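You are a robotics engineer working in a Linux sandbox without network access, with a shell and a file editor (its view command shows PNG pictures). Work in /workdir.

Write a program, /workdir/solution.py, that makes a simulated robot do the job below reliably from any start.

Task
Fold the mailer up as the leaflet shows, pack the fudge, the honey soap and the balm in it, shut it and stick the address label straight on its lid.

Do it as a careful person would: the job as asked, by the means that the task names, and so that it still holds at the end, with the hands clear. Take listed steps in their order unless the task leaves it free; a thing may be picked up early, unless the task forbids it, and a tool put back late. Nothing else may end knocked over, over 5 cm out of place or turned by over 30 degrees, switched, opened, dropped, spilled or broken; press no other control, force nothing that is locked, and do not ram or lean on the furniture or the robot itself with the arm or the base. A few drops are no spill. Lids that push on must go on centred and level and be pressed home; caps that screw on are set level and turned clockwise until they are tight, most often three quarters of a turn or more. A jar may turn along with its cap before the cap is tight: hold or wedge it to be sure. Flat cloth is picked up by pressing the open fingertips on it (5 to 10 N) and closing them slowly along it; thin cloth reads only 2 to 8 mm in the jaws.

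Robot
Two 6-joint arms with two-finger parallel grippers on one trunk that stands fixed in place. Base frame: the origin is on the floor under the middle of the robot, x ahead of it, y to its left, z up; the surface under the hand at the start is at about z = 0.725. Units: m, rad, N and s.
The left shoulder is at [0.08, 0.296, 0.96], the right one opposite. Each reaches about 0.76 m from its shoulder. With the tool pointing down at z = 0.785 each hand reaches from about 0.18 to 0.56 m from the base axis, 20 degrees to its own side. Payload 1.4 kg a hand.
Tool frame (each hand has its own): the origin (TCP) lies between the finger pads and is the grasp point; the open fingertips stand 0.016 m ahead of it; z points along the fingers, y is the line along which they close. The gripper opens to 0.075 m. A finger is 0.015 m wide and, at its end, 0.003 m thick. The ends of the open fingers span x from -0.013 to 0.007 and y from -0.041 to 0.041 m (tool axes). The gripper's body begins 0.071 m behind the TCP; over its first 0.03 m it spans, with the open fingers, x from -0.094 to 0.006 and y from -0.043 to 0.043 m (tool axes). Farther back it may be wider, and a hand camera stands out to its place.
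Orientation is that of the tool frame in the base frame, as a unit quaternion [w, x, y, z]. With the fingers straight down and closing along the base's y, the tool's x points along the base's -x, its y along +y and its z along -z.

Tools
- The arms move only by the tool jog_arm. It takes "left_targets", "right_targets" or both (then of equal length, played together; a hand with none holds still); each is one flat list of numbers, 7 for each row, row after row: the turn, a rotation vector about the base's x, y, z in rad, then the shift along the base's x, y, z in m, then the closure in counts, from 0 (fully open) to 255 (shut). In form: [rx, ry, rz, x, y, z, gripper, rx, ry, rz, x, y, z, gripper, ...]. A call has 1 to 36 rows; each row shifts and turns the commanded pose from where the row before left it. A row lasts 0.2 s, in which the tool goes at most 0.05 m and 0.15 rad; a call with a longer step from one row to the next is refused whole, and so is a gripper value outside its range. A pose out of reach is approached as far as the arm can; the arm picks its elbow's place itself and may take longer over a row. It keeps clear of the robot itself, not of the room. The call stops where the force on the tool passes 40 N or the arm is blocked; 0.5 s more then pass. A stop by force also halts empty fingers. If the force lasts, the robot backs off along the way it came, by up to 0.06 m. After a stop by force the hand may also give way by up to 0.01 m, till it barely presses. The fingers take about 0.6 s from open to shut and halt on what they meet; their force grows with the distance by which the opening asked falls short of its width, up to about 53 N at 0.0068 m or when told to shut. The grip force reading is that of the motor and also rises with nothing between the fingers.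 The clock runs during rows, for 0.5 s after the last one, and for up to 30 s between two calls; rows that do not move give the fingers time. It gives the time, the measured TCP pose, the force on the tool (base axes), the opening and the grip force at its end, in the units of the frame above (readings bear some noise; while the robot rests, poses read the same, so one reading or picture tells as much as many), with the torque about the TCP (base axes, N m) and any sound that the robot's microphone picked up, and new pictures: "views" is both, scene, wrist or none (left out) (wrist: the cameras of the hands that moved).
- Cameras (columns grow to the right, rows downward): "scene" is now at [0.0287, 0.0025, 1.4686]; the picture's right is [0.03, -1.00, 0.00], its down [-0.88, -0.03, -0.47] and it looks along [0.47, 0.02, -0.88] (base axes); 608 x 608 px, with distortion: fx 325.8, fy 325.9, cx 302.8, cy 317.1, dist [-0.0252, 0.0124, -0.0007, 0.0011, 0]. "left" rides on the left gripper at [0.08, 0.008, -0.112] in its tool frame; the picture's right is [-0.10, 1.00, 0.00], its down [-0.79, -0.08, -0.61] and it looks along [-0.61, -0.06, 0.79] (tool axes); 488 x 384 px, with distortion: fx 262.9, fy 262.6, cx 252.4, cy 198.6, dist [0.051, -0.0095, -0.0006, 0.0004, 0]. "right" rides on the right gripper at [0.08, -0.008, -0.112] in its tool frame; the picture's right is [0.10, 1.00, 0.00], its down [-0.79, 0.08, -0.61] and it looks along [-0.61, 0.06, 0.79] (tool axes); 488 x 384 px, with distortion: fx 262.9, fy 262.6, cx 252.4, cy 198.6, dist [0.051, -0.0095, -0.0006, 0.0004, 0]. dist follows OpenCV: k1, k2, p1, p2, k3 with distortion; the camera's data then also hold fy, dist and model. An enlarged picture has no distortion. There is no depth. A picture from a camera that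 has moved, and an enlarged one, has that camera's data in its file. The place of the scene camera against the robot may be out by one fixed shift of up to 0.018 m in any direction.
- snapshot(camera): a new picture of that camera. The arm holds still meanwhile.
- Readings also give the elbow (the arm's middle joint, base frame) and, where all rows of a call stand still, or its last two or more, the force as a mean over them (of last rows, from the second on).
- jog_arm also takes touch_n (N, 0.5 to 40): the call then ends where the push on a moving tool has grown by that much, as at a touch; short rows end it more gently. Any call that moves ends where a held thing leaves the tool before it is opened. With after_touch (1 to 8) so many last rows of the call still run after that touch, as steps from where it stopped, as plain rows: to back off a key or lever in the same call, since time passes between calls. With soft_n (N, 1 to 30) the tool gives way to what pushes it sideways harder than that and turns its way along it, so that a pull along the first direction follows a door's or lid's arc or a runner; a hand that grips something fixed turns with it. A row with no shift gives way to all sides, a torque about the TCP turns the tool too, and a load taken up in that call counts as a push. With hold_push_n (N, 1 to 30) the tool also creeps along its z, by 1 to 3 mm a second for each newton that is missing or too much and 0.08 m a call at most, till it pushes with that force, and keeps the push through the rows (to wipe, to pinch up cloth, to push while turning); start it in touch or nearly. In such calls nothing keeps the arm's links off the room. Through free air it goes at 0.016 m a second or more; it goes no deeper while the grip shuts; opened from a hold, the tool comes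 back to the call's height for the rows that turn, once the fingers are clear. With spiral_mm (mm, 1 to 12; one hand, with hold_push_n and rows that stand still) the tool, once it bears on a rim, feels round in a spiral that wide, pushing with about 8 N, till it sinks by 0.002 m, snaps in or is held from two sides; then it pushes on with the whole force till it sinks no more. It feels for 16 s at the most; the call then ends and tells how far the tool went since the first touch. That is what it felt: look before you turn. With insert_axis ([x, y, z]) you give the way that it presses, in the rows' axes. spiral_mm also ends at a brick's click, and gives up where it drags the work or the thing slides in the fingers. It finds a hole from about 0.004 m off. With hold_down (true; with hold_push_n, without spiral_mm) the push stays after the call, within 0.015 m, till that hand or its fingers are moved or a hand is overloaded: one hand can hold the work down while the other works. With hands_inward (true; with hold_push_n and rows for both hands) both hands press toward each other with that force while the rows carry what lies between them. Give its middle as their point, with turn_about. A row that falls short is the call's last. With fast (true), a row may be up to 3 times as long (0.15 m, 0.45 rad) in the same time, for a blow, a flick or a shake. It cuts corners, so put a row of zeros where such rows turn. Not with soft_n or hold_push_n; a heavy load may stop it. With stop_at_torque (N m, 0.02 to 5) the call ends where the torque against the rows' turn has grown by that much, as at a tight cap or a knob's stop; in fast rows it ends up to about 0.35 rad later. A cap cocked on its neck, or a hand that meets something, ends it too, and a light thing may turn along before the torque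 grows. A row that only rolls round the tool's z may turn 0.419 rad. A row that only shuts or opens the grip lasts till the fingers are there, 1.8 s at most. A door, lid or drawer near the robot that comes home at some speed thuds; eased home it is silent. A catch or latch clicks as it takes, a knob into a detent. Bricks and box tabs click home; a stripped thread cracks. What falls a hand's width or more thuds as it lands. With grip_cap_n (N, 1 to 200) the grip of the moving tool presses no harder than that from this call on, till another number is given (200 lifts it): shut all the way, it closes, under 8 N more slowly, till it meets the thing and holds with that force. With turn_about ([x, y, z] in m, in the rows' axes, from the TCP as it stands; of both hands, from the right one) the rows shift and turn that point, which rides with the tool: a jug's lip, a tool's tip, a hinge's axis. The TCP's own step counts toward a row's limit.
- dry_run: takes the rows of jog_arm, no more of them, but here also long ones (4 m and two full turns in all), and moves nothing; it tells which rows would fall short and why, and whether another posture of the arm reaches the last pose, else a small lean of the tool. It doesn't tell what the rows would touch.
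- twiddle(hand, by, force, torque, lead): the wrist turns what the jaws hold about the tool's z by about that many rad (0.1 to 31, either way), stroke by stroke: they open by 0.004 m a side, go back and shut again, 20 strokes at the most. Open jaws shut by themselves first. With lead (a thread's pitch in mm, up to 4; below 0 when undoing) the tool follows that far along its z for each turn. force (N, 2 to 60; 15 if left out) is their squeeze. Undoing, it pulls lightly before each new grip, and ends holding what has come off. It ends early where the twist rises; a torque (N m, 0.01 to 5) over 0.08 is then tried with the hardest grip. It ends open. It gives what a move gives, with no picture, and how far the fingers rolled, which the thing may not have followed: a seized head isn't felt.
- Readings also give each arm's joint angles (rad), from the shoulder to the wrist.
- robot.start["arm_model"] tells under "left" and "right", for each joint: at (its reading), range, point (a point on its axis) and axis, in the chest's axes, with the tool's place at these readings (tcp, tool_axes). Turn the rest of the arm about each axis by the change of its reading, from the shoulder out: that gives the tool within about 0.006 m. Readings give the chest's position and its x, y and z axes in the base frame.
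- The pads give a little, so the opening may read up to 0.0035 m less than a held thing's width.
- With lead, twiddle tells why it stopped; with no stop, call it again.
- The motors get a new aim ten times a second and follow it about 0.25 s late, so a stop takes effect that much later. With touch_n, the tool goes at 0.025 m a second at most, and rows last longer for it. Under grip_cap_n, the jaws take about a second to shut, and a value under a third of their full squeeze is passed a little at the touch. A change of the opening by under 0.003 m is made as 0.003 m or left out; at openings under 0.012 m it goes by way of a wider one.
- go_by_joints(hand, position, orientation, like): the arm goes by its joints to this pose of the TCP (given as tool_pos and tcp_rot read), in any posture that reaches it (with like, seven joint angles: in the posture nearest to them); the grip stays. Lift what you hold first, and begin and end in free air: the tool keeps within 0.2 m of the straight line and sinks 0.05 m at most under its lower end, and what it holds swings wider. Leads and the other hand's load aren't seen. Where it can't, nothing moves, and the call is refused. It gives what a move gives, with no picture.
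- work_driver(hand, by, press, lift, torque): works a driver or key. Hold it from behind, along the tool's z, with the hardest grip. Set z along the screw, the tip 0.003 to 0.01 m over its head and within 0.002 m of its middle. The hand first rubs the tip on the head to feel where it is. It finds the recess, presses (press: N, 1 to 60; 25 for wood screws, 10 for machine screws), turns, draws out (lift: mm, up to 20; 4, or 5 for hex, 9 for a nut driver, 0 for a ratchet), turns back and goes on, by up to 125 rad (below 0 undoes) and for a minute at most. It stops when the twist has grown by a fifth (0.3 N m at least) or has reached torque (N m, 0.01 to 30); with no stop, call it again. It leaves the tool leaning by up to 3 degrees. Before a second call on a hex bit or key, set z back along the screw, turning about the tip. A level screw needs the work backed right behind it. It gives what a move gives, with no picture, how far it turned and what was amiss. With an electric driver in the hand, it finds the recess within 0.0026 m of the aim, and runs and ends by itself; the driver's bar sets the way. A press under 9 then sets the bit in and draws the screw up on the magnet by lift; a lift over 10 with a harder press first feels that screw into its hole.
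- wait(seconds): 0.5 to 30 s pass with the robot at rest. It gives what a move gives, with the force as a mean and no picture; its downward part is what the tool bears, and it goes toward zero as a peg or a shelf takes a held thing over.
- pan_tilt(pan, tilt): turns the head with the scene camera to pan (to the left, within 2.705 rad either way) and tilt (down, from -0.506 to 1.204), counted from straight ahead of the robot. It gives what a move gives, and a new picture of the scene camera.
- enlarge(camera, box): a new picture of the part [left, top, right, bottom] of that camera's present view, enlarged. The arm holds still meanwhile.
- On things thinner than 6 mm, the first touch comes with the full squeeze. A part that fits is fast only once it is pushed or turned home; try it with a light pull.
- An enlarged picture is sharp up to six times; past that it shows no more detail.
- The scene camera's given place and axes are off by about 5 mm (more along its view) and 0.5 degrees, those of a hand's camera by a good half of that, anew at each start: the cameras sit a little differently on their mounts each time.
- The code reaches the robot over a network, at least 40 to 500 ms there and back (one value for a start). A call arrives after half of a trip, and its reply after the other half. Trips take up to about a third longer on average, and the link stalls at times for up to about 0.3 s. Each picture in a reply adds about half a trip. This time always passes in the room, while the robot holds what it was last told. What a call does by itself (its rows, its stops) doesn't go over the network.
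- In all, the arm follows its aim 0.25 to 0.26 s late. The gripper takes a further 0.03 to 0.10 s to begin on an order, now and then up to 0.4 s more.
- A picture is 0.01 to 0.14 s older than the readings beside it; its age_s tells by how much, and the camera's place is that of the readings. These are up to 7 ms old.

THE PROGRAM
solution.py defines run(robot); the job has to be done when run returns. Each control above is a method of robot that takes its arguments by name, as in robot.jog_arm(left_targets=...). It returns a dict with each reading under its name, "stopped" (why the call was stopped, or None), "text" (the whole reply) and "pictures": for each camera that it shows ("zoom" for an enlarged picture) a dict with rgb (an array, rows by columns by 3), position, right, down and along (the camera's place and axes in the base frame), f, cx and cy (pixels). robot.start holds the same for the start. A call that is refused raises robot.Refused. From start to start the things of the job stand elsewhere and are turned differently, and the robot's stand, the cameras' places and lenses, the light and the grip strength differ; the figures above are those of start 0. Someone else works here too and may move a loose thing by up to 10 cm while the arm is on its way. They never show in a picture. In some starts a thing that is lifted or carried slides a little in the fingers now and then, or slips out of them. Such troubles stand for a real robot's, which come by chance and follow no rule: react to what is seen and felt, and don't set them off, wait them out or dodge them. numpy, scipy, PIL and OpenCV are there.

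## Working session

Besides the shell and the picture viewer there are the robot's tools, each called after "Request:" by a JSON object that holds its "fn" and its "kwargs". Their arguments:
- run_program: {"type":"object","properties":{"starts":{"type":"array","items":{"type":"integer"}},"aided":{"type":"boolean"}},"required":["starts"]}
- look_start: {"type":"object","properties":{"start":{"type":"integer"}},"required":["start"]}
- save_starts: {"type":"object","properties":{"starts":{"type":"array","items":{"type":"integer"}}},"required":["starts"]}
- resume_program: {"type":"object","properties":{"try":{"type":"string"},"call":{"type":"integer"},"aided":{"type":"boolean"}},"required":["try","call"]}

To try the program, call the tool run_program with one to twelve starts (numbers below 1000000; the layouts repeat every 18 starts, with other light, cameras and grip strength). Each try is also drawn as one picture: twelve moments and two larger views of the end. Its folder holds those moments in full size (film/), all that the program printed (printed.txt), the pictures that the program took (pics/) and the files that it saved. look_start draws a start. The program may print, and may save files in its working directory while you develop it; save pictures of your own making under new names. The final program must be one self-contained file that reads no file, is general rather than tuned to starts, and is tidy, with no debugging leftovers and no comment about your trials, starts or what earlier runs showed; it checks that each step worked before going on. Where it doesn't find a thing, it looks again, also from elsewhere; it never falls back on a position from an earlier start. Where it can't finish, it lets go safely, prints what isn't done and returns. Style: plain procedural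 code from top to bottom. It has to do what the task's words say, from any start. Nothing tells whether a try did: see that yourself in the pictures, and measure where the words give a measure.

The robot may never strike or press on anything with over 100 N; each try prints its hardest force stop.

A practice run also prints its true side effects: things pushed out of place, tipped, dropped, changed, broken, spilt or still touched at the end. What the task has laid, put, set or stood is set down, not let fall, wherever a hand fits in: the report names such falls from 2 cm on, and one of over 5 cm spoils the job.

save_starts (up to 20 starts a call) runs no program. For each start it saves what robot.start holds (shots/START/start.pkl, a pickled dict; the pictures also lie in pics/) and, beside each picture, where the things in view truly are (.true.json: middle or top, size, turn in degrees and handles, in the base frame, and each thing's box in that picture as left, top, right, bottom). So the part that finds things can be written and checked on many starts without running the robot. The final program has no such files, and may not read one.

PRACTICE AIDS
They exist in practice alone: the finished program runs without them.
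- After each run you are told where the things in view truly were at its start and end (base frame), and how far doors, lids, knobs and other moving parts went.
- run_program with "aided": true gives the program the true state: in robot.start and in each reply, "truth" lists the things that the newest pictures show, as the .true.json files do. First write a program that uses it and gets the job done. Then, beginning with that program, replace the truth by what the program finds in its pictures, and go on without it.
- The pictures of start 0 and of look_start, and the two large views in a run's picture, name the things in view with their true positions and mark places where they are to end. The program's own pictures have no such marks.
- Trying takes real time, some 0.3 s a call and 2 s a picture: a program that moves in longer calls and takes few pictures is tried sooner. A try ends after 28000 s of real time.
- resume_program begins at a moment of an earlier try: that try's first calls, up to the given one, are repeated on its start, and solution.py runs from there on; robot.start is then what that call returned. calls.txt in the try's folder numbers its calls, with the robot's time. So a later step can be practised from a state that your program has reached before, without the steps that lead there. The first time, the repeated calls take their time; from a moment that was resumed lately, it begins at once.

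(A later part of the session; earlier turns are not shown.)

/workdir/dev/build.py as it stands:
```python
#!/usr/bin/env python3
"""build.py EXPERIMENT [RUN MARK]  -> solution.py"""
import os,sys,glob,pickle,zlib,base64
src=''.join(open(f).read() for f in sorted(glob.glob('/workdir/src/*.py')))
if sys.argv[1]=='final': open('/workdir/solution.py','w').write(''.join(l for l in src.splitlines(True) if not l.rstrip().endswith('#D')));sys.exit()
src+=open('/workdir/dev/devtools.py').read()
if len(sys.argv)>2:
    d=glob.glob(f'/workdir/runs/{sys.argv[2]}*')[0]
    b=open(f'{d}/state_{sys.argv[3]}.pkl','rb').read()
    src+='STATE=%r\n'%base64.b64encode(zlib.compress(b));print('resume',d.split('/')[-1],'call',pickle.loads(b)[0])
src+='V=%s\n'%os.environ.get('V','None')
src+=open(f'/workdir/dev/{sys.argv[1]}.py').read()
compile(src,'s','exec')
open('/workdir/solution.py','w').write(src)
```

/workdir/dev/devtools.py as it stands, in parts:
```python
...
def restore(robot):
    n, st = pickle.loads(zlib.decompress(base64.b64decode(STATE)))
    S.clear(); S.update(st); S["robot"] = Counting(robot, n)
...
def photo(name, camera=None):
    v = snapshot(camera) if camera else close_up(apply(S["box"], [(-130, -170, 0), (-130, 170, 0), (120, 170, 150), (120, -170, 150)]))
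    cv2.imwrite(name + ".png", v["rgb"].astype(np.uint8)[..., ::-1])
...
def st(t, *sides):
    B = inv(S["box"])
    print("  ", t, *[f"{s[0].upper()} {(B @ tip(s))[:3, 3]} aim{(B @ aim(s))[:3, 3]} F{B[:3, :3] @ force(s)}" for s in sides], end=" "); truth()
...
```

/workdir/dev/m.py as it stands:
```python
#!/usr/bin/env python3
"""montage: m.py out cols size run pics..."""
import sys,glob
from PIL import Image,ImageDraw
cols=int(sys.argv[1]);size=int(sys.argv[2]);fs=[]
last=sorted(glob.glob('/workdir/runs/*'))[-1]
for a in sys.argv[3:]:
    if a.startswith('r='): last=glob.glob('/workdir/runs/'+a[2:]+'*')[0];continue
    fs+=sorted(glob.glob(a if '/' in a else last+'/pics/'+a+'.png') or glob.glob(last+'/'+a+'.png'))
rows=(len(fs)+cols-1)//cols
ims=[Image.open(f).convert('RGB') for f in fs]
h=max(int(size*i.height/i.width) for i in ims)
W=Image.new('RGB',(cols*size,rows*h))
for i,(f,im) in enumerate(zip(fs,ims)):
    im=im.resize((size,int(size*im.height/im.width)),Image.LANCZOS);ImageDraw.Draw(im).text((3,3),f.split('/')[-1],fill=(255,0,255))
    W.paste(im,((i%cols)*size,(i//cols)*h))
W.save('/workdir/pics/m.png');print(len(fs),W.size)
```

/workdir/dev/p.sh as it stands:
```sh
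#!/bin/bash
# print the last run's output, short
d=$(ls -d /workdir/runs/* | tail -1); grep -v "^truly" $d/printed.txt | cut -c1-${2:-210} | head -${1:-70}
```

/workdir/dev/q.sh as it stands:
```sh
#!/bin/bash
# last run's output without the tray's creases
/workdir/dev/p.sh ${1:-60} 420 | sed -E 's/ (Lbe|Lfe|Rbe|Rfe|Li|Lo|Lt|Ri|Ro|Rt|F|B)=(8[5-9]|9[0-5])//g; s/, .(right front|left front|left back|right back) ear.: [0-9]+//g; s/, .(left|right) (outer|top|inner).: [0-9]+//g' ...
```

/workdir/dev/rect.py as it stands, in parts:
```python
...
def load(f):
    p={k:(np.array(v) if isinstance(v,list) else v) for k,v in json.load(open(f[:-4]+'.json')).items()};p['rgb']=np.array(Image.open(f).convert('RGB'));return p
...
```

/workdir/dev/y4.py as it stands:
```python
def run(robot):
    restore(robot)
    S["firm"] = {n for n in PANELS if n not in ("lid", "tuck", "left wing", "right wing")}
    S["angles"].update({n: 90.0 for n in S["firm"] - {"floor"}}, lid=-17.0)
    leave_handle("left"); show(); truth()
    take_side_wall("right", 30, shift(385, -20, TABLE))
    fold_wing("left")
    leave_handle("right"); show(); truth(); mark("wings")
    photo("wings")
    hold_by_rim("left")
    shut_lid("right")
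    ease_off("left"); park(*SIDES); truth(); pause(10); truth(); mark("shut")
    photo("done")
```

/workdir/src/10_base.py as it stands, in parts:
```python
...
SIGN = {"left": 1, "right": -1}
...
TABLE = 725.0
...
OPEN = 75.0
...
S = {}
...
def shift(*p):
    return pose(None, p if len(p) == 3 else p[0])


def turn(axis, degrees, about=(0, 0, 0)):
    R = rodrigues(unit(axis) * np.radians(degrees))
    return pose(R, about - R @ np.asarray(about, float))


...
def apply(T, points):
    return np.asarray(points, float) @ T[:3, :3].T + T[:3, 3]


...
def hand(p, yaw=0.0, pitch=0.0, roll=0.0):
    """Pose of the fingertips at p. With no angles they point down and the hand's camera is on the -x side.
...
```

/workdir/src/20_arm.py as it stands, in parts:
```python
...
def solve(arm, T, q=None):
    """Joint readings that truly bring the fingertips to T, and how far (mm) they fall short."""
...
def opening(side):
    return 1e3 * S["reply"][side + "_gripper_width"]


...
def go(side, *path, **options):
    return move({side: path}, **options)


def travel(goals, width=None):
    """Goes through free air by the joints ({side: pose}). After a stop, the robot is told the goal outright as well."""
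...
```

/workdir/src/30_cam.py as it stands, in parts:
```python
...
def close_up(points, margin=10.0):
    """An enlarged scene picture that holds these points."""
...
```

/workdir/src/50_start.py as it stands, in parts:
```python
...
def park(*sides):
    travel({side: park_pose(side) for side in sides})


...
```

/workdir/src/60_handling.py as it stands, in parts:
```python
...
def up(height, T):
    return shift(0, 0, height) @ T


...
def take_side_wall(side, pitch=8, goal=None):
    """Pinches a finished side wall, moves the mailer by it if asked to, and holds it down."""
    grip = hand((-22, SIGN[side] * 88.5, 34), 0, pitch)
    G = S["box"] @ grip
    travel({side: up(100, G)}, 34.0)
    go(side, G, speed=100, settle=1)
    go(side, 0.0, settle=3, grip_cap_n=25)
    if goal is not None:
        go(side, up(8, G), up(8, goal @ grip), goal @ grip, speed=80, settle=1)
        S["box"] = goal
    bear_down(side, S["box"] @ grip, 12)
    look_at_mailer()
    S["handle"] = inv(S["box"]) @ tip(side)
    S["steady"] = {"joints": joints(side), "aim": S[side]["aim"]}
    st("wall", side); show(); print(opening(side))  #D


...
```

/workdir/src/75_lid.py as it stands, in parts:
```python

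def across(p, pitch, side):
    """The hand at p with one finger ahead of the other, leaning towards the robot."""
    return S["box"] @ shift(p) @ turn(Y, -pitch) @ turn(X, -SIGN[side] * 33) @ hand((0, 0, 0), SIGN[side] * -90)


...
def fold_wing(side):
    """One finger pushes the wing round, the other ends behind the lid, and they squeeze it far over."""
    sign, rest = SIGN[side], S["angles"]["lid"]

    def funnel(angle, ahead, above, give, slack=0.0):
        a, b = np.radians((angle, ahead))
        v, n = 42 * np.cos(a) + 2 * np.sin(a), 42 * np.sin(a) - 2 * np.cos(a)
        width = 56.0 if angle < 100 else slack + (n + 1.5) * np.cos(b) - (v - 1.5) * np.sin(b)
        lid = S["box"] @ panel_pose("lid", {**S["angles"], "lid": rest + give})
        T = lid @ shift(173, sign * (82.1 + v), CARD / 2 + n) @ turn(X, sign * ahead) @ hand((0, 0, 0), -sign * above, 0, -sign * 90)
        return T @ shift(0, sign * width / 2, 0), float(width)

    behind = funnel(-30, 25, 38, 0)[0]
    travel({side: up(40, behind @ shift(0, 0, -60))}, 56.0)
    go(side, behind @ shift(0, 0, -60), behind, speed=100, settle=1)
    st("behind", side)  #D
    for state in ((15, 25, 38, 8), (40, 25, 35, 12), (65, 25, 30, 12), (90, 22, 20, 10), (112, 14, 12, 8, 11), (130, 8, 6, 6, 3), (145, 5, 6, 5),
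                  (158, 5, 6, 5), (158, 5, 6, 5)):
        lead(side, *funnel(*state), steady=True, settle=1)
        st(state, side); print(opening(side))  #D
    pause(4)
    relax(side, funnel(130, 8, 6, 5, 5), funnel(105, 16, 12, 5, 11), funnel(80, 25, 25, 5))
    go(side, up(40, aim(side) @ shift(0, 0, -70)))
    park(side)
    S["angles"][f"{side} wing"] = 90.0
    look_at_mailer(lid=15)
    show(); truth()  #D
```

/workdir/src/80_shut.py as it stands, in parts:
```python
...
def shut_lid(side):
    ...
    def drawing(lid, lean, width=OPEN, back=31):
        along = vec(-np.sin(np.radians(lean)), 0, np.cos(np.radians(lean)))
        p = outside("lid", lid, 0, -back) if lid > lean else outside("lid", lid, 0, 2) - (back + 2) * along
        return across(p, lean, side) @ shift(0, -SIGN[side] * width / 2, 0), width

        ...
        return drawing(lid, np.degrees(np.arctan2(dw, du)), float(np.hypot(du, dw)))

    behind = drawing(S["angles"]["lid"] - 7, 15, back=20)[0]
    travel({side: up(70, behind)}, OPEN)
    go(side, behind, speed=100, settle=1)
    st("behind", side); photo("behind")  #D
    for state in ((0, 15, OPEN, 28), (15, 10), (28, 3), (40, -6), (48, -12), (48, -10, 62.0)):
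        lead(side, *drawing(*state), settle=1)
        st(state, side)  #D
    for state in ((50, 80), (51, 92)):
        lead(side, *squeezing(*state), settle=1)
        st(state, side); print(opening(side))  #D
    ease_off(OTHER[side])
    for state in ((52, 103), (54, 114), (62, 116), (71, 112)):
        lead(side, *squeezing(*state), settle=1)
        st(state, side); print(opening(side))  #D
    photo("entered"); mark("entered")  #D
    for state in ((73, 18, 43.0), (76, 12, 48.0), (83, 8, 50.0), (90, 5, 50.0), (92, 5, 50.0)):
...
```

View /workdir/pics/m.png

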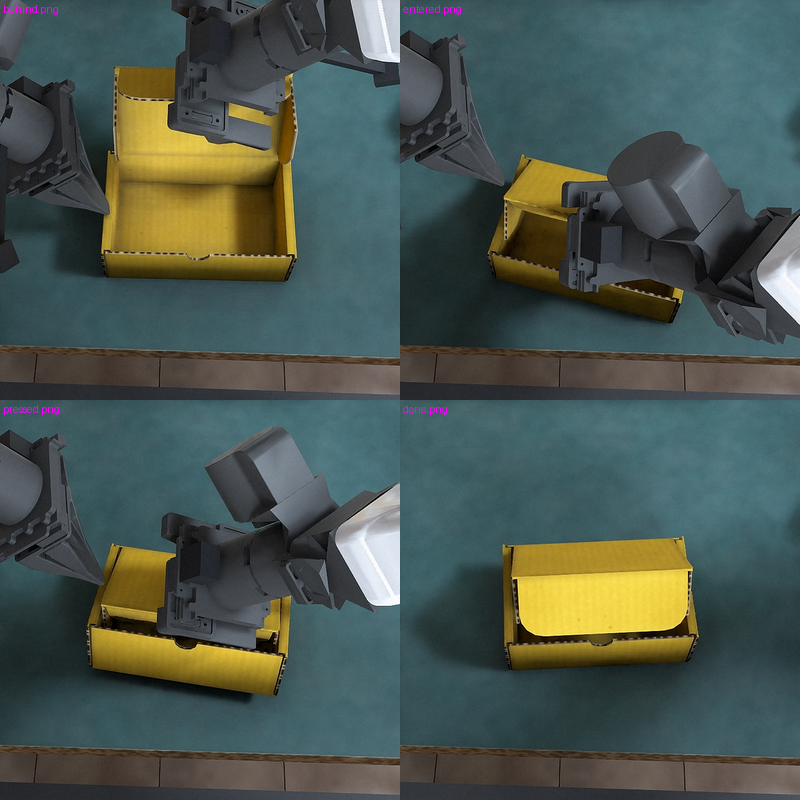

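```bash
cd /workdir && python - <<'EOF'
p='src/80_shut.py'; s=open(p).read()
s=s.replace('''        st(state, side)  #D
    for state in ((50, 80)''','''        st(state, side); print(opening(side), S["reply"][side + "_gripper_force"]); photo(f"l{state[0]}", "left"); photo(f"r{state[0]}", "right"); photo(f"s{state[0]}")  #D
        if state[0] == 48: return  #D
    for state in ((50, 80)''')
open(p,'w').write(s)
EOF
python dev/build.py y5 083 wings
```

```text
resume 083_start0 call 524
```

Request:
{"fn": "resume_program", "kwargs": {"try": "083_start0", "call": 524, "aided": true}}

```text
start 0: the program ran to its end; ended at 781 s after 39 calls; force stops 0; side effects: none; picture: runs/086_start0/film.png
truly, at the start (base frame, m): mailer middle [0.406, -0.031, 0.726], turned -90.0 degrees; fudge middle [0.55, 0.192, 0.734], turned 158.0 degrees; mailer inside top [0.41, -0.031, 0.728], turned -90.0 degrees; honey soap middle [0.38, 0.367, 0.734], turned -55.0 degrees; balm middle [0.502, 0.295, 0.734], turned 175.0 degrees; address label middle [0.464, -0.336, 0.8], turned -123.0 degrees; mailer left inner wall middle [0.405, 0.164, 0.726], turned to 0.0 degrees (shut 90.0, open 0.0); mailer left wall top middle [0.405, 0.129, 0.726], turned to 0.0 degrees (shut 90.0, open 0.0); mailer left outer wall middle [0.406, 0.094, 0.726], turned to -0.0 degrees (shut 90.0, open 0.0); label feeder middle [0.498, -0.358, 0.762], turned -123.0 degrees; mailer left front ear middle [0.319, 0.084, 0.726], turned to -0.0 degrees (shut 90.0, open 0.0); mailer left back ear middle [0.492, 0.085, 0.726], turned to 0.0 degrees (shut 90.0, open 0.0); mailer left lid wing middle [0.58, 0.075, 0.726], turned to 0.0 degrees (shut 90.0, open 0.0); mailer front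 wall middle [0.318, -0.031, 0.726], turned to 0.0 degrees (shut 90.0, open 0.0); mailer right inner wall middle [0.406, -0.225, 0.726], turned to 0.0 degrees (shut 90.0, open 0.0); mailer back wall middle [0.494, -0.03, 0.726], turned to -0.0 degrees (shut 90.0, open 0.0)
truly, at the end (base frame, m): mailer middle [0.393, -0.188, 0.726], turned -114.0 degrees; fudge middle [0.449, 0.441, 0.734], turned -120.0 degrees; mailer inside top [0.396, -0.189, 0.728], turned -114.0 degrees; honey soap middle [0.38, 0.367, 0.734], turned -55.0 degrees; balm middle [0.502, 0.295, 0.734], turned 175.0 degrees; address label middle [0.464, -0.336, 0.8], turned -123.0 degrees; mailer right lid wing middle [0.386, -0.275, 0.843], turned to 87.3 degrees (shut 90.0, open 0.0); mailer right wall top middle [0.356, -0.27, 0.789], turned to 91.1 degrees (shut 90.0, open 0.0); mailer right outer wall middle [0.355, -0.273, 0.758], turned to 89.6 degrees (shut 90.0, open 0.0); mailer tuck flap middle [0.413, -0.196, 0.903], turned to 78.7 degrees (shut 90.0, open 0.0); mailer right inner wall middle [0.358, -0.267, 0.758], turned to 88.2 degrees (shut 90.0, open 0.0); label feeder middle [0.498, -0.358, 0.762], turned -123.0 degrees; mailer lid middle [0.441, -0.209, 0.844], turned to 2.2 degrees (shut 90.0, open 0.0); mailer back wall middle [0.444, -0.21, 0.758], turned to 90.8 degrees (shut 90.0, open 0.0); mailer front wall middle [0.341, -0.165, 0.758], turned to 90.2 degrees (shut 90.0, open 0.0); mailer left lid wing middle [0.452, -0.125, 0.843], turned to 92.0 degrees (shut 90.0, open 0.0)
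truly, parts that move: mailer left inner wall turns from 90 (shut) to 0 (open) degrees: 0 at the start, 0 to 94.4 on the way, 94.4 at the end; mailer left wall top turns from 90 (shut) to 0 (open) degrees: 0 at the start, 0 to 84.9 on the way, 84.9 at the end; mailer left outer wall turns from 90 (shut) to 0 (open) degrees: -0 at the start, -0 to 90.4 on the way, 90.3 at the end; mailer left front ear turns from 90 (shut) to 0 (open) degrees: -0 at the start, -0 to 90 on the way, 89.8 at the end; mailer left back ear turns from 90 (shut) to 0 (open) degrees: 0 at the start, 0 to 0 on the way, 0 at the end; mailer left lid wing turns from 90 (shut) to 0 (open) degrees: 0 at the start, 0 to 92.2 on the way, 92 at the end; mailer front wall turns from 90 (shut) to 0 (open) degrees: 0 at the start, 0 to 90.3 on the way, 90.2 at the end; mailer right inner wall turns from 90 (shut) to 0 (open) degrees: 0 at the start, 0 to 88.2 on the way, 88.2 at the end
   rim L [-10.7  91.5  66. ] aim[-12.  100.9  55.7] F[-2.3  1.3 10.4] T 529  box[363, -20, 726],-90,0 B=90 F=90 Li=94 Lw=92 Lo=90 Lt=85 L=-16 Ri=88 Rt=91 T=78
   behind R [ 71.   -9.6 137.3] aim[ 70.7  -8.  135.3] F[-0.3 -0.2  1.8] T 532  box[364, -20, 726],-90,0 B=90 F=90 Li=94 Lw=92 Lo=90 Lt=85 L=-14 Rw=87 Rt=91 T=80
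   (0, 15, 75.0, 28) R [ 33.   -6.4 136.8] aim[ 29.2  -6.5 135. ] F[ 4.   2.9 -0.1] T 535  box[364, -20, 726],-90,0 B=91 F=90 Li=94 Lw=92 Lo=90 Lt=85 L=-3 Rw=87 Rt=91 T=80
74.89999999999999 0.3
   (15, 10) R [  3.8  -7.3 133.8] aim[ -3.2  -8.3 132.2] F[ 3.3  2.2 -0.4] T 540  box[363, -20, 726],-90,0 F=90 Lfe=90 Li=94 Lw=92 Lo=90 Lt=85 L=10 Rw=87 Rt=91 T=80
74.89999999999999 0.0
   (28, 3) R [-12.4  -8.8 134.1] aim[-23.7  -9.1 131.5] F[ 0.8 -0.6  2.4] T 545  box[361, -21, 726],-91,0 F=90 Lfe=90 Li=94 Lw=92 Lo=90 Lt=85 L=20 Rw=87 Rt=91 T=80
74.89999999999999 0.9
   (40, -6) R [-23.7  -7.3 132.2] aim[-41.3  -8.3 128.3] F[-1.3 -3.9  7.6] T 550  box[361, -21, 726],-91,0 F=90 Lfe=90 Li=94 Lw=92 Lo=90 Lt=85 L=30 Rw=87 Rt=91 T=78
75.0 2.1
   (48, -12) R [-24.   -8.3 131.7] aim[-54.8  -8.8 123.8] F[-0.1 -7.9 22.3] T 555  box[361, -21, 726],-91,0 F=90 Lfe=90 Li=94 Lw=92 Lo=90 Lt=85 L=28 Rw=87 Rt=91 T=77
75.0 1.8
T 560  box[393, -188, 726],-114,0 B=91 F=90 Lw=92 L=2 Ri=88 Rw=87 Ro=90 Rt=91 T=79
T 562  box[393, -188, 726],-114,0 B=91 F=90 Lw=92 L=2 Ri=88 Rw=87 Ro=90 Rt=91 T=79
MARK shut call 562 t 780.6
```

```bash
cd /workdir && dev/q.sh 100 170 | head -16; python dev/m.py 3 488 l28 l40 l48 r28 r40 r48
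```

```text
   rim L [-10.7  91.5  66. ] aim[-12.  100.9  55.7] F[-2.3  1.3 10.4] T 529  box[363, -20, 726],-90,0 Lw=92 L=-16 T=78
   behind R [ 71.   -9.6 137.3] aim[ 70.7  -8.  135.3] F[-0.3 -0.2  1.8] T 532  box[364, -20, 726],-90,0 Lw=92 L=-14 Rw=87 T=80
   (0, 15, 75.0, 28) R [ 33.   -6.4 136.8] aim[ 29.2  -6.5 135. ] F[ 4.   2.9 -0.1] T 535  box[364, -20, 726],-90,0 Lw=92 L=-3 Rw=87 T=80
74.89999999999999 0.3
   (15, 10) R [  3.8  -7.3 133.8] aim[ -3.2  -8.3 132.2] F[ 3.3  2.2 -0.4] T 540  box[363, -20, 726],-90,0 Lw=92 L=10 Rw=87 T=80
74.89999999999999 0.0
   (28, 3) R [-12.4  -8.8 134.1] aim[-23.7  -9.1 131.5] F[ 0.8 -0.6  2.4] T 545  box[361, -21, 726],-91,0 Lw=92 L=20 Rw=87 T=80
74.89999999999999 0.9
   (40, -6) R [-23.7  -7.3 132.2] aim[-41.3  -8.3 128.3] F[-1.3 -3.9  7.6] T 550  box[361, -21, 726],-91,0 Lw=92 L=30 Rw=87 T=78
75.0 2.1
   (48, -12) R [-24.   -8.3 131.7] aim[-54.8  -8.8 123.8] F[-0.1 -7.9 22.3] T 555  box[361, -21, 726],-91,0 Lw=92 L=28 Rw=87 T=77
75.0 1.8
T 560  box[393, -188, 726],-114,0 Lw=92 L=2 Rw=87 T=79
T 562  box[393, -188, 726],-114,0 Lw=92 L=2 Rw=87 T=79
MARK shut call 562 t 780.6
6 (1464, 768)
```

View /workdir/pics/m.png

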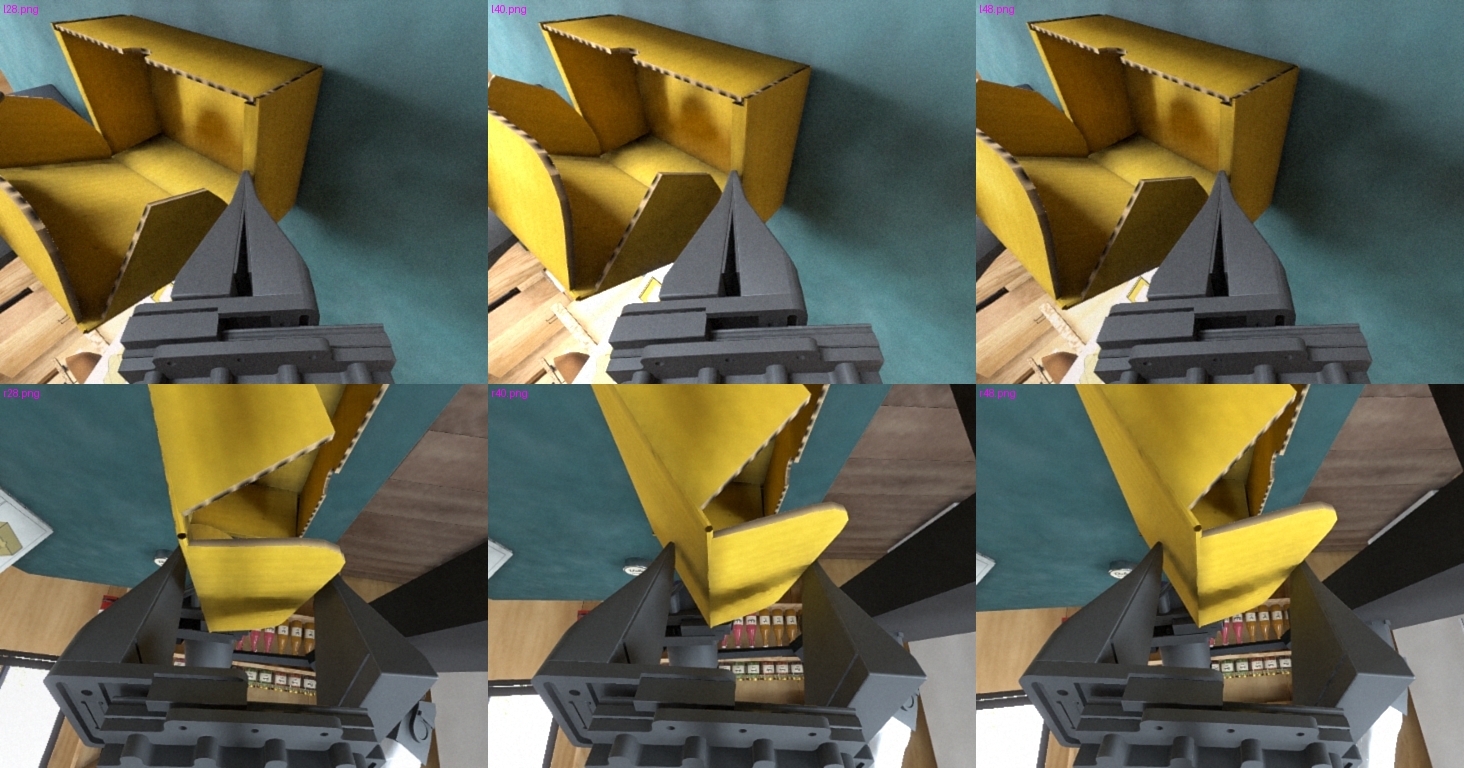

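```bash
cd /workdir && cat > dev/o23.py <<'EOF'
exec(open('/workdir/dev/off.py').read())
print(np.degrees(S["right"]["range"]).T)
S["angles"]={}
def acr(p,pitch,side,lean): return S["box"] @ shift(p) @ turn(Y, -pitch) @ turn(X, -SIGN[side] * lean) @ hand((0, 0, 0), SIGN[side] * -90)
for bx,by in ((363,-20),(363,60),(420,-20),(420,60),(400,100)):
  S["box"]=shift(bx,by,TABLE)
  for lean in (33,15):
    out=[]
    for p,pitch in (((70,-8,137),15),((-12,-8,134),3),((-24,-8,132),-6),((-30,-8,120),-12),((-25,-8,95),15)):
        q,e=solve(S["right"],acr(p,pitch,"right",lean),S["right"]["at"])
        out.append(f"{np.round(np.degrees(q[3:])).astype(int)} {e:.0f}")
    print(bx,by,lean,*out)
EOF
python dev/o23.py
```

```text
[[-148.  -88.    2.  -88.    2. -118.]
 [ 173.  118.  175.   88.  178.  118.]]
363 -20 33 [ 21  70 -56] 0 [ 27  66 -49] 0 [ 36  60 -49] 0 [ 40  57 -49] 0 [  3  75 -48] 0
363 -20 15 [ 38  88 -52] 0 [ 45  81 -46] 0 [ 54  75 -47] 0 [ 58  71 -48] 0 [ 22  91 -43] 0
363 60 33 [ 23  75 -48] 0 [ 27  70 -40] 0 [ 35  63 -39] 0 [ 39  59 -39] 0 [  5  80 -40] 0
363 60 15 [ 46  90 -45] 0 [ 51  83 -39] 0 [ 60  76 -39] 0 [ 64  71 -40] 0 [ 29  94 -36] 0
420 -20 33 [ 28  68 -60] 0 [ 34  64 -54] 0 [ 44  59 -54] 0 [ 49  56 -54] 0 [  8  72 -53] 0
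420 -20 15 [ 45  86 -56] 0 [ 51  80 -51] 0 [ 62  74 -52] 0 [ 67  71 -53] 0 [ 26  89 -49] 0
420 60 33 [ 31  72 -52] 0 [ 35  67 -45] 0 [ 44  61 -44] 0 [ 49  58 -44] 0 [ 10  77 -45] 0
420 60 15 [ 56  89 -49] 0 [ 59  82 -44] 0 [ 71  75 -44] 0 [ 78  71 -45] 0 [ 34  92 -42] 0
400 100 33 [ 31  75 -48] 0 [ 34  70 -40] 0 [ 43  63 -39] 0 [ 47  59 -38] 0 [ 11  80 -41] 0
400 100 15 [ 61  90 -45] 0 [ 63  83 -39] 0 [ 76  76 -39] 0 [ 87  71 -40] 7 [ 37  93 -37] 0
```

```bash
cd /workdir && python - <<'EOF'
p='src/80_shut.py'; s=open(p).read()
s=s.replace('''; print(opening(side), S["reply"][side + "_gripper_force"]); photo(f"l{state[0]}", "left"); photo(f"r{state[0]}", "right"); photo(f"s{state[0]}")  #D
        if state[0] == 48: return  #D''','''  #D''')
s=s.replace('return across(p, lean, side) @','return across(p, lean, side, 18) @')
open(p,'w').write(s)
p='src/75_lid.py'; s=open(p).read()
s=s.replace('def across(p, pitch, side):','def across(p, pitch, side, outward=33):').replace('turn(X, -SIGN[side] * 33)','turn(X, -SIGN[side] * outward)')
s=s.replace('(158, 5, 6, 5), (158, 5, 6, 5))','(158, 5, 6, 5), (162, 5, 6, 5))')
open(p,'w').write(s)
p='src/60_handling.py'; s=open(p).read()
s=s.replace('grip = hand((-22, SIGN[side] * 88.5, 34), 0, pitch)','grip = hand((-33, SIGN[side] * 88.5, 42) if pitch > 20 else (-22, SIGN[side] * 88.5, 34), 0, pitch)')
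open(p,'w').write(s)
EOF
sed -i 's/ease_off("left"); park/park/' dev/y4.py; sed -i 's/shift(385, -20, TABLE)/shift(398, -20, TABLE)/' dev/y4.py; python dev/build.py y4 081 rwing
```

```text
resume 081_start0 call 477
```

Request:
{"fn": "resume_program", "kwargs": {"try": "081_start0", "call": 477, "aided": true}}

```text
start 0: the program ran to its end; ended at 809 s after 105 calls; force stops 0; side effects: none; picture: runs/087_start0/film.png
truly, at the start (base frame, m): mailer middle [0.406, -0.031, 0.726], turned -90.0 degrees; fudge middle [0.55, 0.192, 0.734], turned 158.0 degrees; mailer inside top [0.41, -0.031, 0.728], turned -90.0 degrees; honey soap middle [0.38, 0.367, 0.734], turned -55.0 degrees; balm middle [0.502, 0.295, 0.734], turned 175.0 degrees; address label middle [0.464, -0.336, 0.8], turned -123.0 degrees; mailer left inner wall middle [0.405, 0.164, 0.726], turned to 0.0 degrees (shut 90.0, open 0.0); mailer left wall top middle [0.405, 0.129, 0.726], turned to 0.0 degrees (shut 90.0, open 0.0); mailer left outer wall middle [0.406, 0.094, 0.726], turned to -0.0 degrees (shut 90.0, open 0.0); label feeder middle [0.498, -0.358, 0.762], turned -123.0 degrees; mailer left front ear middle [0.319, 0.084, 0.726], turned to -0.0 degrees (shut 90.0, open 0.0); mailer left back ear middle [0.492, 0.085, 0.726], turned to 0.0 degrees (shut 90.0, open 0.0); mailer left lid wing middle [0.58, 0.075, 0.726], turned to 0.0 degrees (shut 90.0, open 0.0); mailer front wall middle [0.318, -0.031, 0.726], turned to 0.0 degrees (shut 90.0, open 0.0); mailer right inner wall middle [0.406, -0.225, 0.726], turned to 0.0 degrees (shut 90.0, open 0.0); mailer back wall middle [0.494, -0.03, 0.726], turned to -0.0 degrees (shut 90.0, open 0.0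)
truly, at the end (base frame, m): mailer middle [0.377, -0.023, 0.726], turned -98.0 degrees; fudge middle [0.449, 0.441, 0.734], turned -120.0 degrees; honey soap middle [0.38, 0.367, 0.734], turned -55.0 degrees; balm middle [0.502, 0.295, 0.734], turned 175.0 degrees; address label middle [0.464, -0.336, 0.8], turned -123.0 degrees; label feeder middle [0.498, -0.358, 0.762], turned -123.0 degrees; mailer right wall top middle [0.364, -0.112, 0.789], turned to 91.5 degrees (shut 90.0, open 0.0); mailer right outer wall middle [0.364, -0.115, 0.758], turned to 89.6 degrees (shut 90.0, open 0.0); mailer right inner wall middle [0.365, -0.108, 0.758], turned to 87.8 degrees (shut 90.0, open 0.0); mailer right lid wing middle [0.366, -0.103, 0.766], turned to 91.7 degrees (shut 90.0, open 0.0)
truly, parts that move: mailer left inner wall turns from 90 (shut) to 0 (open) degrees: 0 at the start, 0 to 94.6 on the way, 94.6 at the end; mailer left wall top turns from 90 (shut) to 0 (open) degrees: 0 at the start, 0 to 86.2 on the way, 84.7 at the end; mailer left outer wall turns from 90 (shut) to 0 (open) degrees: -0 at the start, -0 to 90.4 on the way, 89.6 at the end; mailer left front ear turns from 90 (shut) to 0 (open) degrees: -0 at the start, -0 to 90 on the way, 89.5 at the end; mailer left back ear turns from 90 (shut) to 0 (open) degrees: 0 at the start, 0 to 0 on the way, 0 at the end; mailer left lid wing turns from 90 (shut) to 0 (open) degrees: 0 at the start, 0 to 160 on the way, 93.4 at the end; mailer front wall turns from 90 (shut) to 0 (open) degrees: 0 at the start, 0 to 90.3 on the way, 89.2 at the end; mailer right inner wall turns from 90 (shut) to 0 (open) degrees: 0 at the start, 0 to 88.3 on the way, 87.8 at the end
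92 T=79
   (50, 80) R [-32.6 -10.2 116. ] aim[-28.2  -9.  114.5] F[3.4 2.3 1.6] T 548  box[367, -21, 726],-97,0 F=90 Lfe=90 Li=94 Lw=93 Lo=90 Lt=85 L=48 Ri=88 Rw=92 Rt=92 T=96
46.9
   (51, 92) R [-30.3 -10.2 112.4] aim[-20.9  -6.7 112.3] F[-0.   1.1  1.6] T 550  box[367, -21, 726],-97,0 F=90 Lfe=90 Li=94 Lw=93 Lo=90 Lt=85 L=49 Ri=88 Rw=92 Rt=92 T=110
41.4
   (52, 103) R [-24.1  -7.1 110.2] aim[-21.9  -7.4 109.6] F[1.9 2.9 2.5] T 554  box[375, -19, 726],-97,0 F=90 Lfe=90 Li=94 Lw=93 Lo=90 Lt=85 L=49 Ri=88 Rw=92 Rt=92 T=117
38.0
   (54, 114) R [-21.8  -8.2 106.2] aim[-20.7  -8.3 106.2] F[0.9 1.8 1. ] T 556  box[377, -20, 726],-98,0 F=90 Lfe=90 Li=94 Lw=93 Lo=90 Lt=85 L=52 Ri=88 Rw=92 Rt=92 T=124
33.300000000000004
   (62, 116) R [-25.7  -7.   96.2] aim[-26.5  -8.1  95.3] F[0.9 2.1 1.7] T 558  box[380, -20, 726],-98,0 F=90 Lfe=90 Li=94 Lw=93 Lt=85 L=60 Ri=88 Rw=92 Ro=90 Rt=92 T=123
33.300000000000004
   (71, 112) R [-29.3  -6.9  84.3] aim[-33.   -9.2  80.6] F[ 1.2 -1.1  2.4] T 560  box[381, -20, 726],-98,0 F=90 Lfe=90 Li=94 Lw=93 Lt=85 L=67 Ri=88 Rw=92 Ro=90 Rt=92 T=120
35.0
MARK entered call 561 t 774.3
   (73, 18, 43.0) R [-35.7  -6.5  82.8] aim[-43.  -10.4  78.7] F[2.  3.2 1.1] T 563  box[381, -21, 726],-98,0 F=90 Lfe=90 Li=94 Lw=93 Lt=85 L=70 Ri=88 Rw=92 Ro=90 Rt=92 T=104
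   (76, 12, 48.0) R [-43.4  -8.5  80.3] aim[-50.6 -11.9  76.3] F[-1.3 -2.7  1.7] T 565  box[377, -23, 726],-98,0 F=90 Lfe=90 Li=94 Lw=93 Lt=85 L=74 Ri=88 Rw=92 Ro=90 Rt=92 T=102
   (83, 8, 50.0) R [-45.7  -8.   73. ] aim[-53.4 -11.5  68.2] F[-1.8 -2.1  2.8] T 567  box[377, -23, 726],-98,0 F=90 Lfe=90 Li=94 Lw=93 Lt=85 L=82 Ri=88 Rw=92 Ro=90 Rt=92 T=97
   (90, 5, 50.0) R [-47.7  -7.9  61.9] aim[-54.8 -11.4  59. ] F[-1.9 -1.6  3.8] T 569  box[376, -23, 726],-98,0 B=91 F=89 Lfe=90 Lw=93 Lt=85 L=91 Ri=88 Rw=92 Ro=90 Rt=92 T=89
   (92, 5, 50.0) R [-46.3  -8.   61.8] aim[-54.1 -11.6  57.6] F[-1.8 -1.6  4.5] T 571  box[376, -23, 726],-98,0 B=91 F=89 Lfe=90 Lw=93 Lt=85 L=91 Ri=88 Rw=92 Ro=90 Rt=92 T=88
MARK pressed call 572 t 781.5
   held R [-46.5  -8.4  61.7] aim[-54.1 -11.6  57.6] F[-3.  -0.7  5.8] T 574  box[376, -23, 726],-98,0 B=91 F=89 Lfe=90 Lw=93 Lt=85 L=91 Ri=88 Rw=92 Ro=90 Rt=92 T=88
   free R [-46.8  -9.3 129.6] aim[-46.5  -8.4 131.7] F[ 0.1 -0.2 -1.8] T 577  box[377, -23, 726],-98,0 F=89 Lfe=90 Li=95 Lw=93 Lo=90 Lt=85 L=89 Ri=88 Rw=92 Rt=92 T=90
T 579  box[377, -23, 726],-98,0 Ri=88 Rw=92 Ro=90 Rt=92
T 581  box[377, -23, 726],-98,0 Ri=88 Rw=92 Ro=90 Rt=92
MARK shut call 581 t 808.5
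```

```bash
cd /workdir && dev/q.sh 100 170 | grep -v '^[0-9]' | head -42
```

```text
  SEEN  [383.4  38.3] 0.1 {'left wing': 32, 'back': 90, 'lid': -17, 'front': 90, 'tuck': 73, 'right wing': 95}
T 483  box[362, 40, 726],-90,0 Lw=27
   wall R [-33.8 -90.   40.2] aim[-45.1 -93.9  33.2] F[-5.  -3.4 16.3] T 491  box[377, -19, 726],-90,0 L=-17 Rw=92 T=79
  SEEN  [397.7 -20.7] -0.5 {'left wing': 31, 'back': 90, 'lid': -17, 'front': 90, 'tuck': 76, 'right wing': 96}
   behind L [118.1 127.  104.2] aim[118.1 129.3 101.9] F[2.1 1.8 1.6] T 494  box[377, -19, 726],-90,0 Lw=27 L=-17 Rw=92
   (15, 25, 38, 8) L [ 80.4 137.3 112. ] aim[ 80.8 137.1 112.7] F[ 3.6  0.3 -1.4] T 496  box[377, -19, 727],-90,0 Lw=31 L=-13 Rw=92
   (40, 25, 35, 12) L [ 62.6 128.3 118.4] aim[ 61.1 127.2 118.7] F[ 3.8  0.9 -0.2] T 498  box[377, -19, 726],-90,0 Lw=49 Rw=92
   (65, 25, 30, 12) L [ 53.5 116.6 117.3] aim[ 47.5 112.6 119. ] F[ 3.6  0.6 -0.4] T 500  box[376, -19, 726],-90,0 Lw=66 L=-9 Rw=92
   (90, 22, 20, 10) L [ 43.5  94.4 118.3] aim[ 40.6  91.3 121.2] F[-0.2  1.2  1.2] T 502  box[377, -19, 727],-90,0 Lw=93 L=-11 Rw=92
   (112, 14, 12, 8, 11) L [ 49.4  73.9 119.3] aim[ 48.3  72.2 122.4] F[ 0.4  0.4 -0.8] T 504  box[377, -19, 727],-90,0 Lw=112 L=-15 Rw=92 T=79
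   (130, 8, 6, 6, 3) L [ 55.5  59.2 120.5] aim[ 51.9  58.6 122. ] F[-1.6  2.8  2.9] T 506  box[379, -20, 728],-91,1 Lw=125 L=-14 Rw=92 T=79
   (145, 5, 6, 5) L [ 57.3  51.4 121.1] aim[ 53.4  49.8 120.7] F[-2.2  3.1  1. ] T 508  box[379, -20, 728],-91,1 Lw=140 L=-12 Rw=92 T=79
   (158, 5, 6, 5) L [ 59.7  44.4 118.5] aim[ 57.2  43.3 117.8] F[0.6 3.4 1.4] T 510  box[378, -20, 727],-91,0 Lw=157 L=-12 Rw=92 T=78
   (162, 5, 6, 5) L [ 60.6  42.9 116.4] aim[ 60.1  42.6 117.2] F[-3.3  2.9  2.3] T 512  box[378, -20, 727],-91,0 Lw=160 L=-13 Rw=92 T=78
  SEEN  [398.5 -21.2] -0.8 {'left wing': 97, 'back': 90, 'lid': -15, 'front': 90, 'tuck': 82, 'right wing': 98}
T 518  box[378, -19, 726],-90,0 L=-16 Rw=92 T=78
  SEEN  [399.1 -20.5] -0.7 {'left wing': 97, 'back': 90, 'lid': -15, 'front': 90, 'tuck': 88, 'right wing': 95}
T 524  box[378, -19, 726],-90,0 Rw=92
MARK wings call 524 t 739.7
   rim L [-10.8  90.8  66.2] aim[-11.9 100.7  55.6] F[0.2 0.2 9.9] T 530  box[378, -19, 726],-90,0 Lw=94 L=-16 T=78
   behind R [ 69.   -9.6 136. ] aim[ 68.9  -8.  136.1] F[0.7 0.  0.9] T 533  box[378, -19, 726],-90,0 Lw=94 L=-15 Rw=92 T=79
   (0, 15, 75.0, 28) R [ 31.7  -7.  136. ] aim[ 29.4  -6.4 136.9] F[3.3 3.1 0.2] T 536  box[378, -19, 726],-90,0 Lw=94 L=-3 Rw=92 T=79
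   (15, 10) R [  4.4  -7.  136.5] aim[ -1.7  -7.6 134.9] F[4.6 3.  0.6] T 538  box[378, -19, 726],-91,0 Lw=94 L=9 Rw=92 T=79
   (28, 3) R [-13.3  -7.6 134.3] aim[-22.8  -8.7 131.3] F[-1.8 -2.2  1.1] T 540  box[378, -19, 726],-91,0 Lw=94 L=22 Rw=92 T=79
   (40, -6) R [-30.3  -7.2 130.2] aim[-39.7  -9.  127.7] F[-1.9 -1.3  3.1] T 542  box[378, -19, 726],-91,0 Lw=94 L=36 Rw=92 T=79
   (48, -12) R [-38.7  -8.4 125.9] aim[-46.8  -9.6 124. ] F[1.1 0.3 3.3] T 544  box[378, -19, 726],-91,0 Lw=94 L=46 Rw=92 T=79
   (48, -10, 62.0) R [-37.6  -8.3 122.8] aim[-39.6  -9.3 120.9] F[-1.4 -2.6  0.9] T 546  box[370, -20, 726],-95,0 Lw=94 L=46 Rw=92 T=79
   (50, 80) R [-32.6 -10.2 116. ] aim[-28.2  -9.  114.5] F[3.4 2.3 1.6] T 548  box[367, -21, 726],-97,0 Lw=93 L=48 Rw=92 T=96
   (51, 92) R [-30.3 -10.2 112.4] aim[-20.9  -6.7 112.3] F[-0.   1.1  1.6] T 550  box[367, -21, 726],-97,0 Lw=93 L=49 Rw=92 T=110
   (52, 103) R [-24.1  -7.1 110.2] aim[-21.9  -7.4 109.6] F[1.9 2.9 2.5] T 554  box[375, -19, 726],-97,0 Lw=93 L=49 Rw=92 T=117
   (54, 114) R [-21.8  -8.2 106.2] aim[-20.7  -8.3 106.2] F[0.9 1.8 1. ] T 556  box[377, -20, 726],-98,0 Lw=93 L=52 Rw=92 T=124
   (62, 116) R [-25.7  -7.   96.2] aim[-26.5  -8.1  95.3] F[0.9 2.1 1.7] T 558  box[380, -20, 726],-98,0 Lw=93 L=60 Rw=92 T=123
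   (71, 112) R [-29.3  -6.9  84.3] aim[-33.   -9.2  80.6] F[ 1.2 -1.1  2.4] T 560  box[381, -20, 726],-98,0 Lw=93 L=67 Rw=92 T=120
MARK entered call 561 t 774.3
   (73, 18, 43.0) R [-35.7  -6.5  82.8] aim[-43.  -10.4  78.7] F[2.  3.2 1.1] T 563  box[381, -21, 726],-98,0 Lw=93 L=70 Rw=92 T=104
   (76, 12, 48.0) R [-43.4  -8.5  80.3] aim[-50.6 -11.9  76.3] F[-1.3 -2.7  1.7] T 565  box[377, -23, 726],-98,0 Lw=93 L=74 Rw=92 T=102
   (83, 8, 50.0) R [-45.7  -8.   73. ] aim[-53.4 -11.5  68.2] F[-1.8 -2.1  2.8] T 567  box[377, -23, 726],-98,0 Lw=93 L=82 Rw=92 T=97
   (90, 5, 50.0) R [-47.7  -7.9  61.9] aim[-54.8 -11.4  59. ] F[-1.9 -1.6  3.8] T 569  box[376, -23, 726],-98,0 Lw=93 L=91 Rw=92 T=89
   (92, 5, 50.0) R [-46.3  -8.   61.8] aim[-54.1 -11.6  57.6] F[-1.8 -1.6  4.5] T 571  box[376, -23, 726],-98,0 Lw=93 L=91 Rw=92 T=88
MARK pressed call 572 t 781.5
   held R [-46.5  -8.4  61.7] aim[-54.1 -11.6  57.6] F[-3.  -0.7  5.8] T 574  box[376, -23, 726],-98,0 Lw=93 L=91 Rw=92 T=88
   free R [-46.8  -9.3 129.6] aim[-46.5  -8.4 131.7] F[ 0.1 -0.2 -1.8] T 577  box[377, -23, 726],-98,0 Lw=93 L=89 Rw=92 T=90
```

```bash
cd /workdir; cp -r src /tmp/src_087; python dev/m.py 3 450 entered pressed done; cat shots/0/pics/*scene*.true.json | python -c "
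import json,sys
d=json.load(sys.stdin)
for t in (d if isinstance(d,list) else d.get('things',d)):
    if 'now' not in t: print(t)
"
```

```text
3 (1350, 450)
{'name': 'mailer', 'centre': [0.406, -0.031, 0.726], 'size': [0.186, 0.113, 0.003], 'yaw': -90.0, 'tilt': 0, 'foot_top_z': [0.725, 0.728], 'box': [284, 298, 360, 341]}
{'name': 'fudge', 'centre': [0.55, 0.192, 0.734], 'size': [0.09, 0.048, 0.018], 'yaw': 158.0, 'tilt': 0, 'foot_top_z': [0.725, 0.743], 'box': [226, 253, 257, 286]}
{'name': 'mailer inside', 'top': [0.41, -0.031, 0.728], 'size': [0.142, 0.086], 'yaw': -90.0}
{'name': 'honey soap', 'centre': [0.38, 0.367, 0.734], 'size': [0.07, 0.045, 0.018], 'yaw': -55.0, 'tilt': 0, 'foot_top_z': [0.725, 0.743], 'box': [147, 309, 181, 337]}
{'name': 'balm', 'centre': [0.502, 0.295, 0.734], 'size': [0.049, 0.049, 0.018], 'yaw': 175.0, 'tilt': 0, 'foot_top_z': [0.725, 0.743], 'box': [191, 273, 210, 292]}
{'name': 'address label', 'centre': [0.464, -0.336, 0.8], 'size': [0.06, 0.085, 0.0], 'yaw': -123.0, 'tilt': 0, 'foot_top_z': [0.799, 0.801], 'box': [432, 270, 469, 306]}
{'name': 'label feeder', 'centre': [0.498, -0.358, 0.762], 'size': [0.12, 0.118, 0.075], 'yaw': -123.0, 'tilt': 0, 'foot_top_z': [0.725, 0.8], 'box': [417, 250, 488, 316]}
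```

View /workdir/pics/m.png

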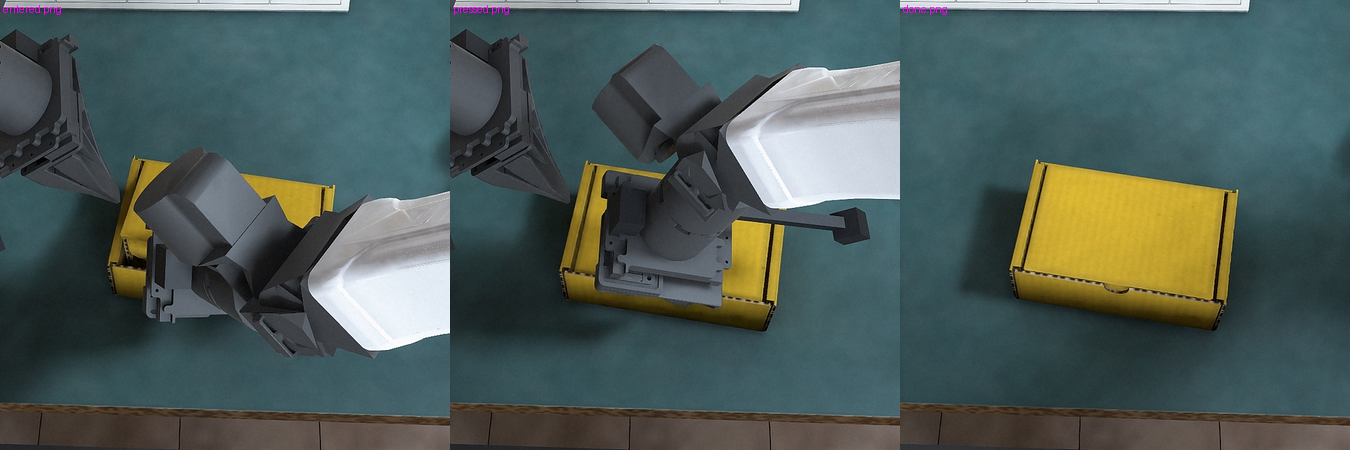

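```bash
cd /workdir && cat > dev/y6.py <<'EOF'
def run(robot):
    restore(robot)
    L = shift(464 + 21, -337.5, 800) @ turn(Z, -33)
    v = close_up(apply(L, [(-60, -70, 0), (-60, 70, 0), (110, 70, 0), (110, -70, 0), (-60, 70, -75)]))
    cv2.imwrite("feeder.png", v["rgb"].astype(np.uint8)[..., ::-1])
    print([t for n, t in S["robot"].fresh.items() if "label" in n])
    for k, T in enumerate((L @ hand((-70, 0, 40), 0, 40), L @ hand((-40, 80, 30), -70, 40), L @ hand((-10, 0, 70), 0, 0))):
        travel({"right": up(60, T)}, OPEN); go("right", T, settle=1); photo(f"w{k}", "right"); go("right", up(60, T))
    park("right")
    im = robot.enlarge(camera="scene", box=[200, 100, 420, 320])["pictures"]["zoom"]["rgb"]
    cv2.imwrite("leaf.png", im[..., :3][..., ::-1])
EOF
python dev/build.py y6 087 shut
```

```text
resume 087_start0 call 581
```

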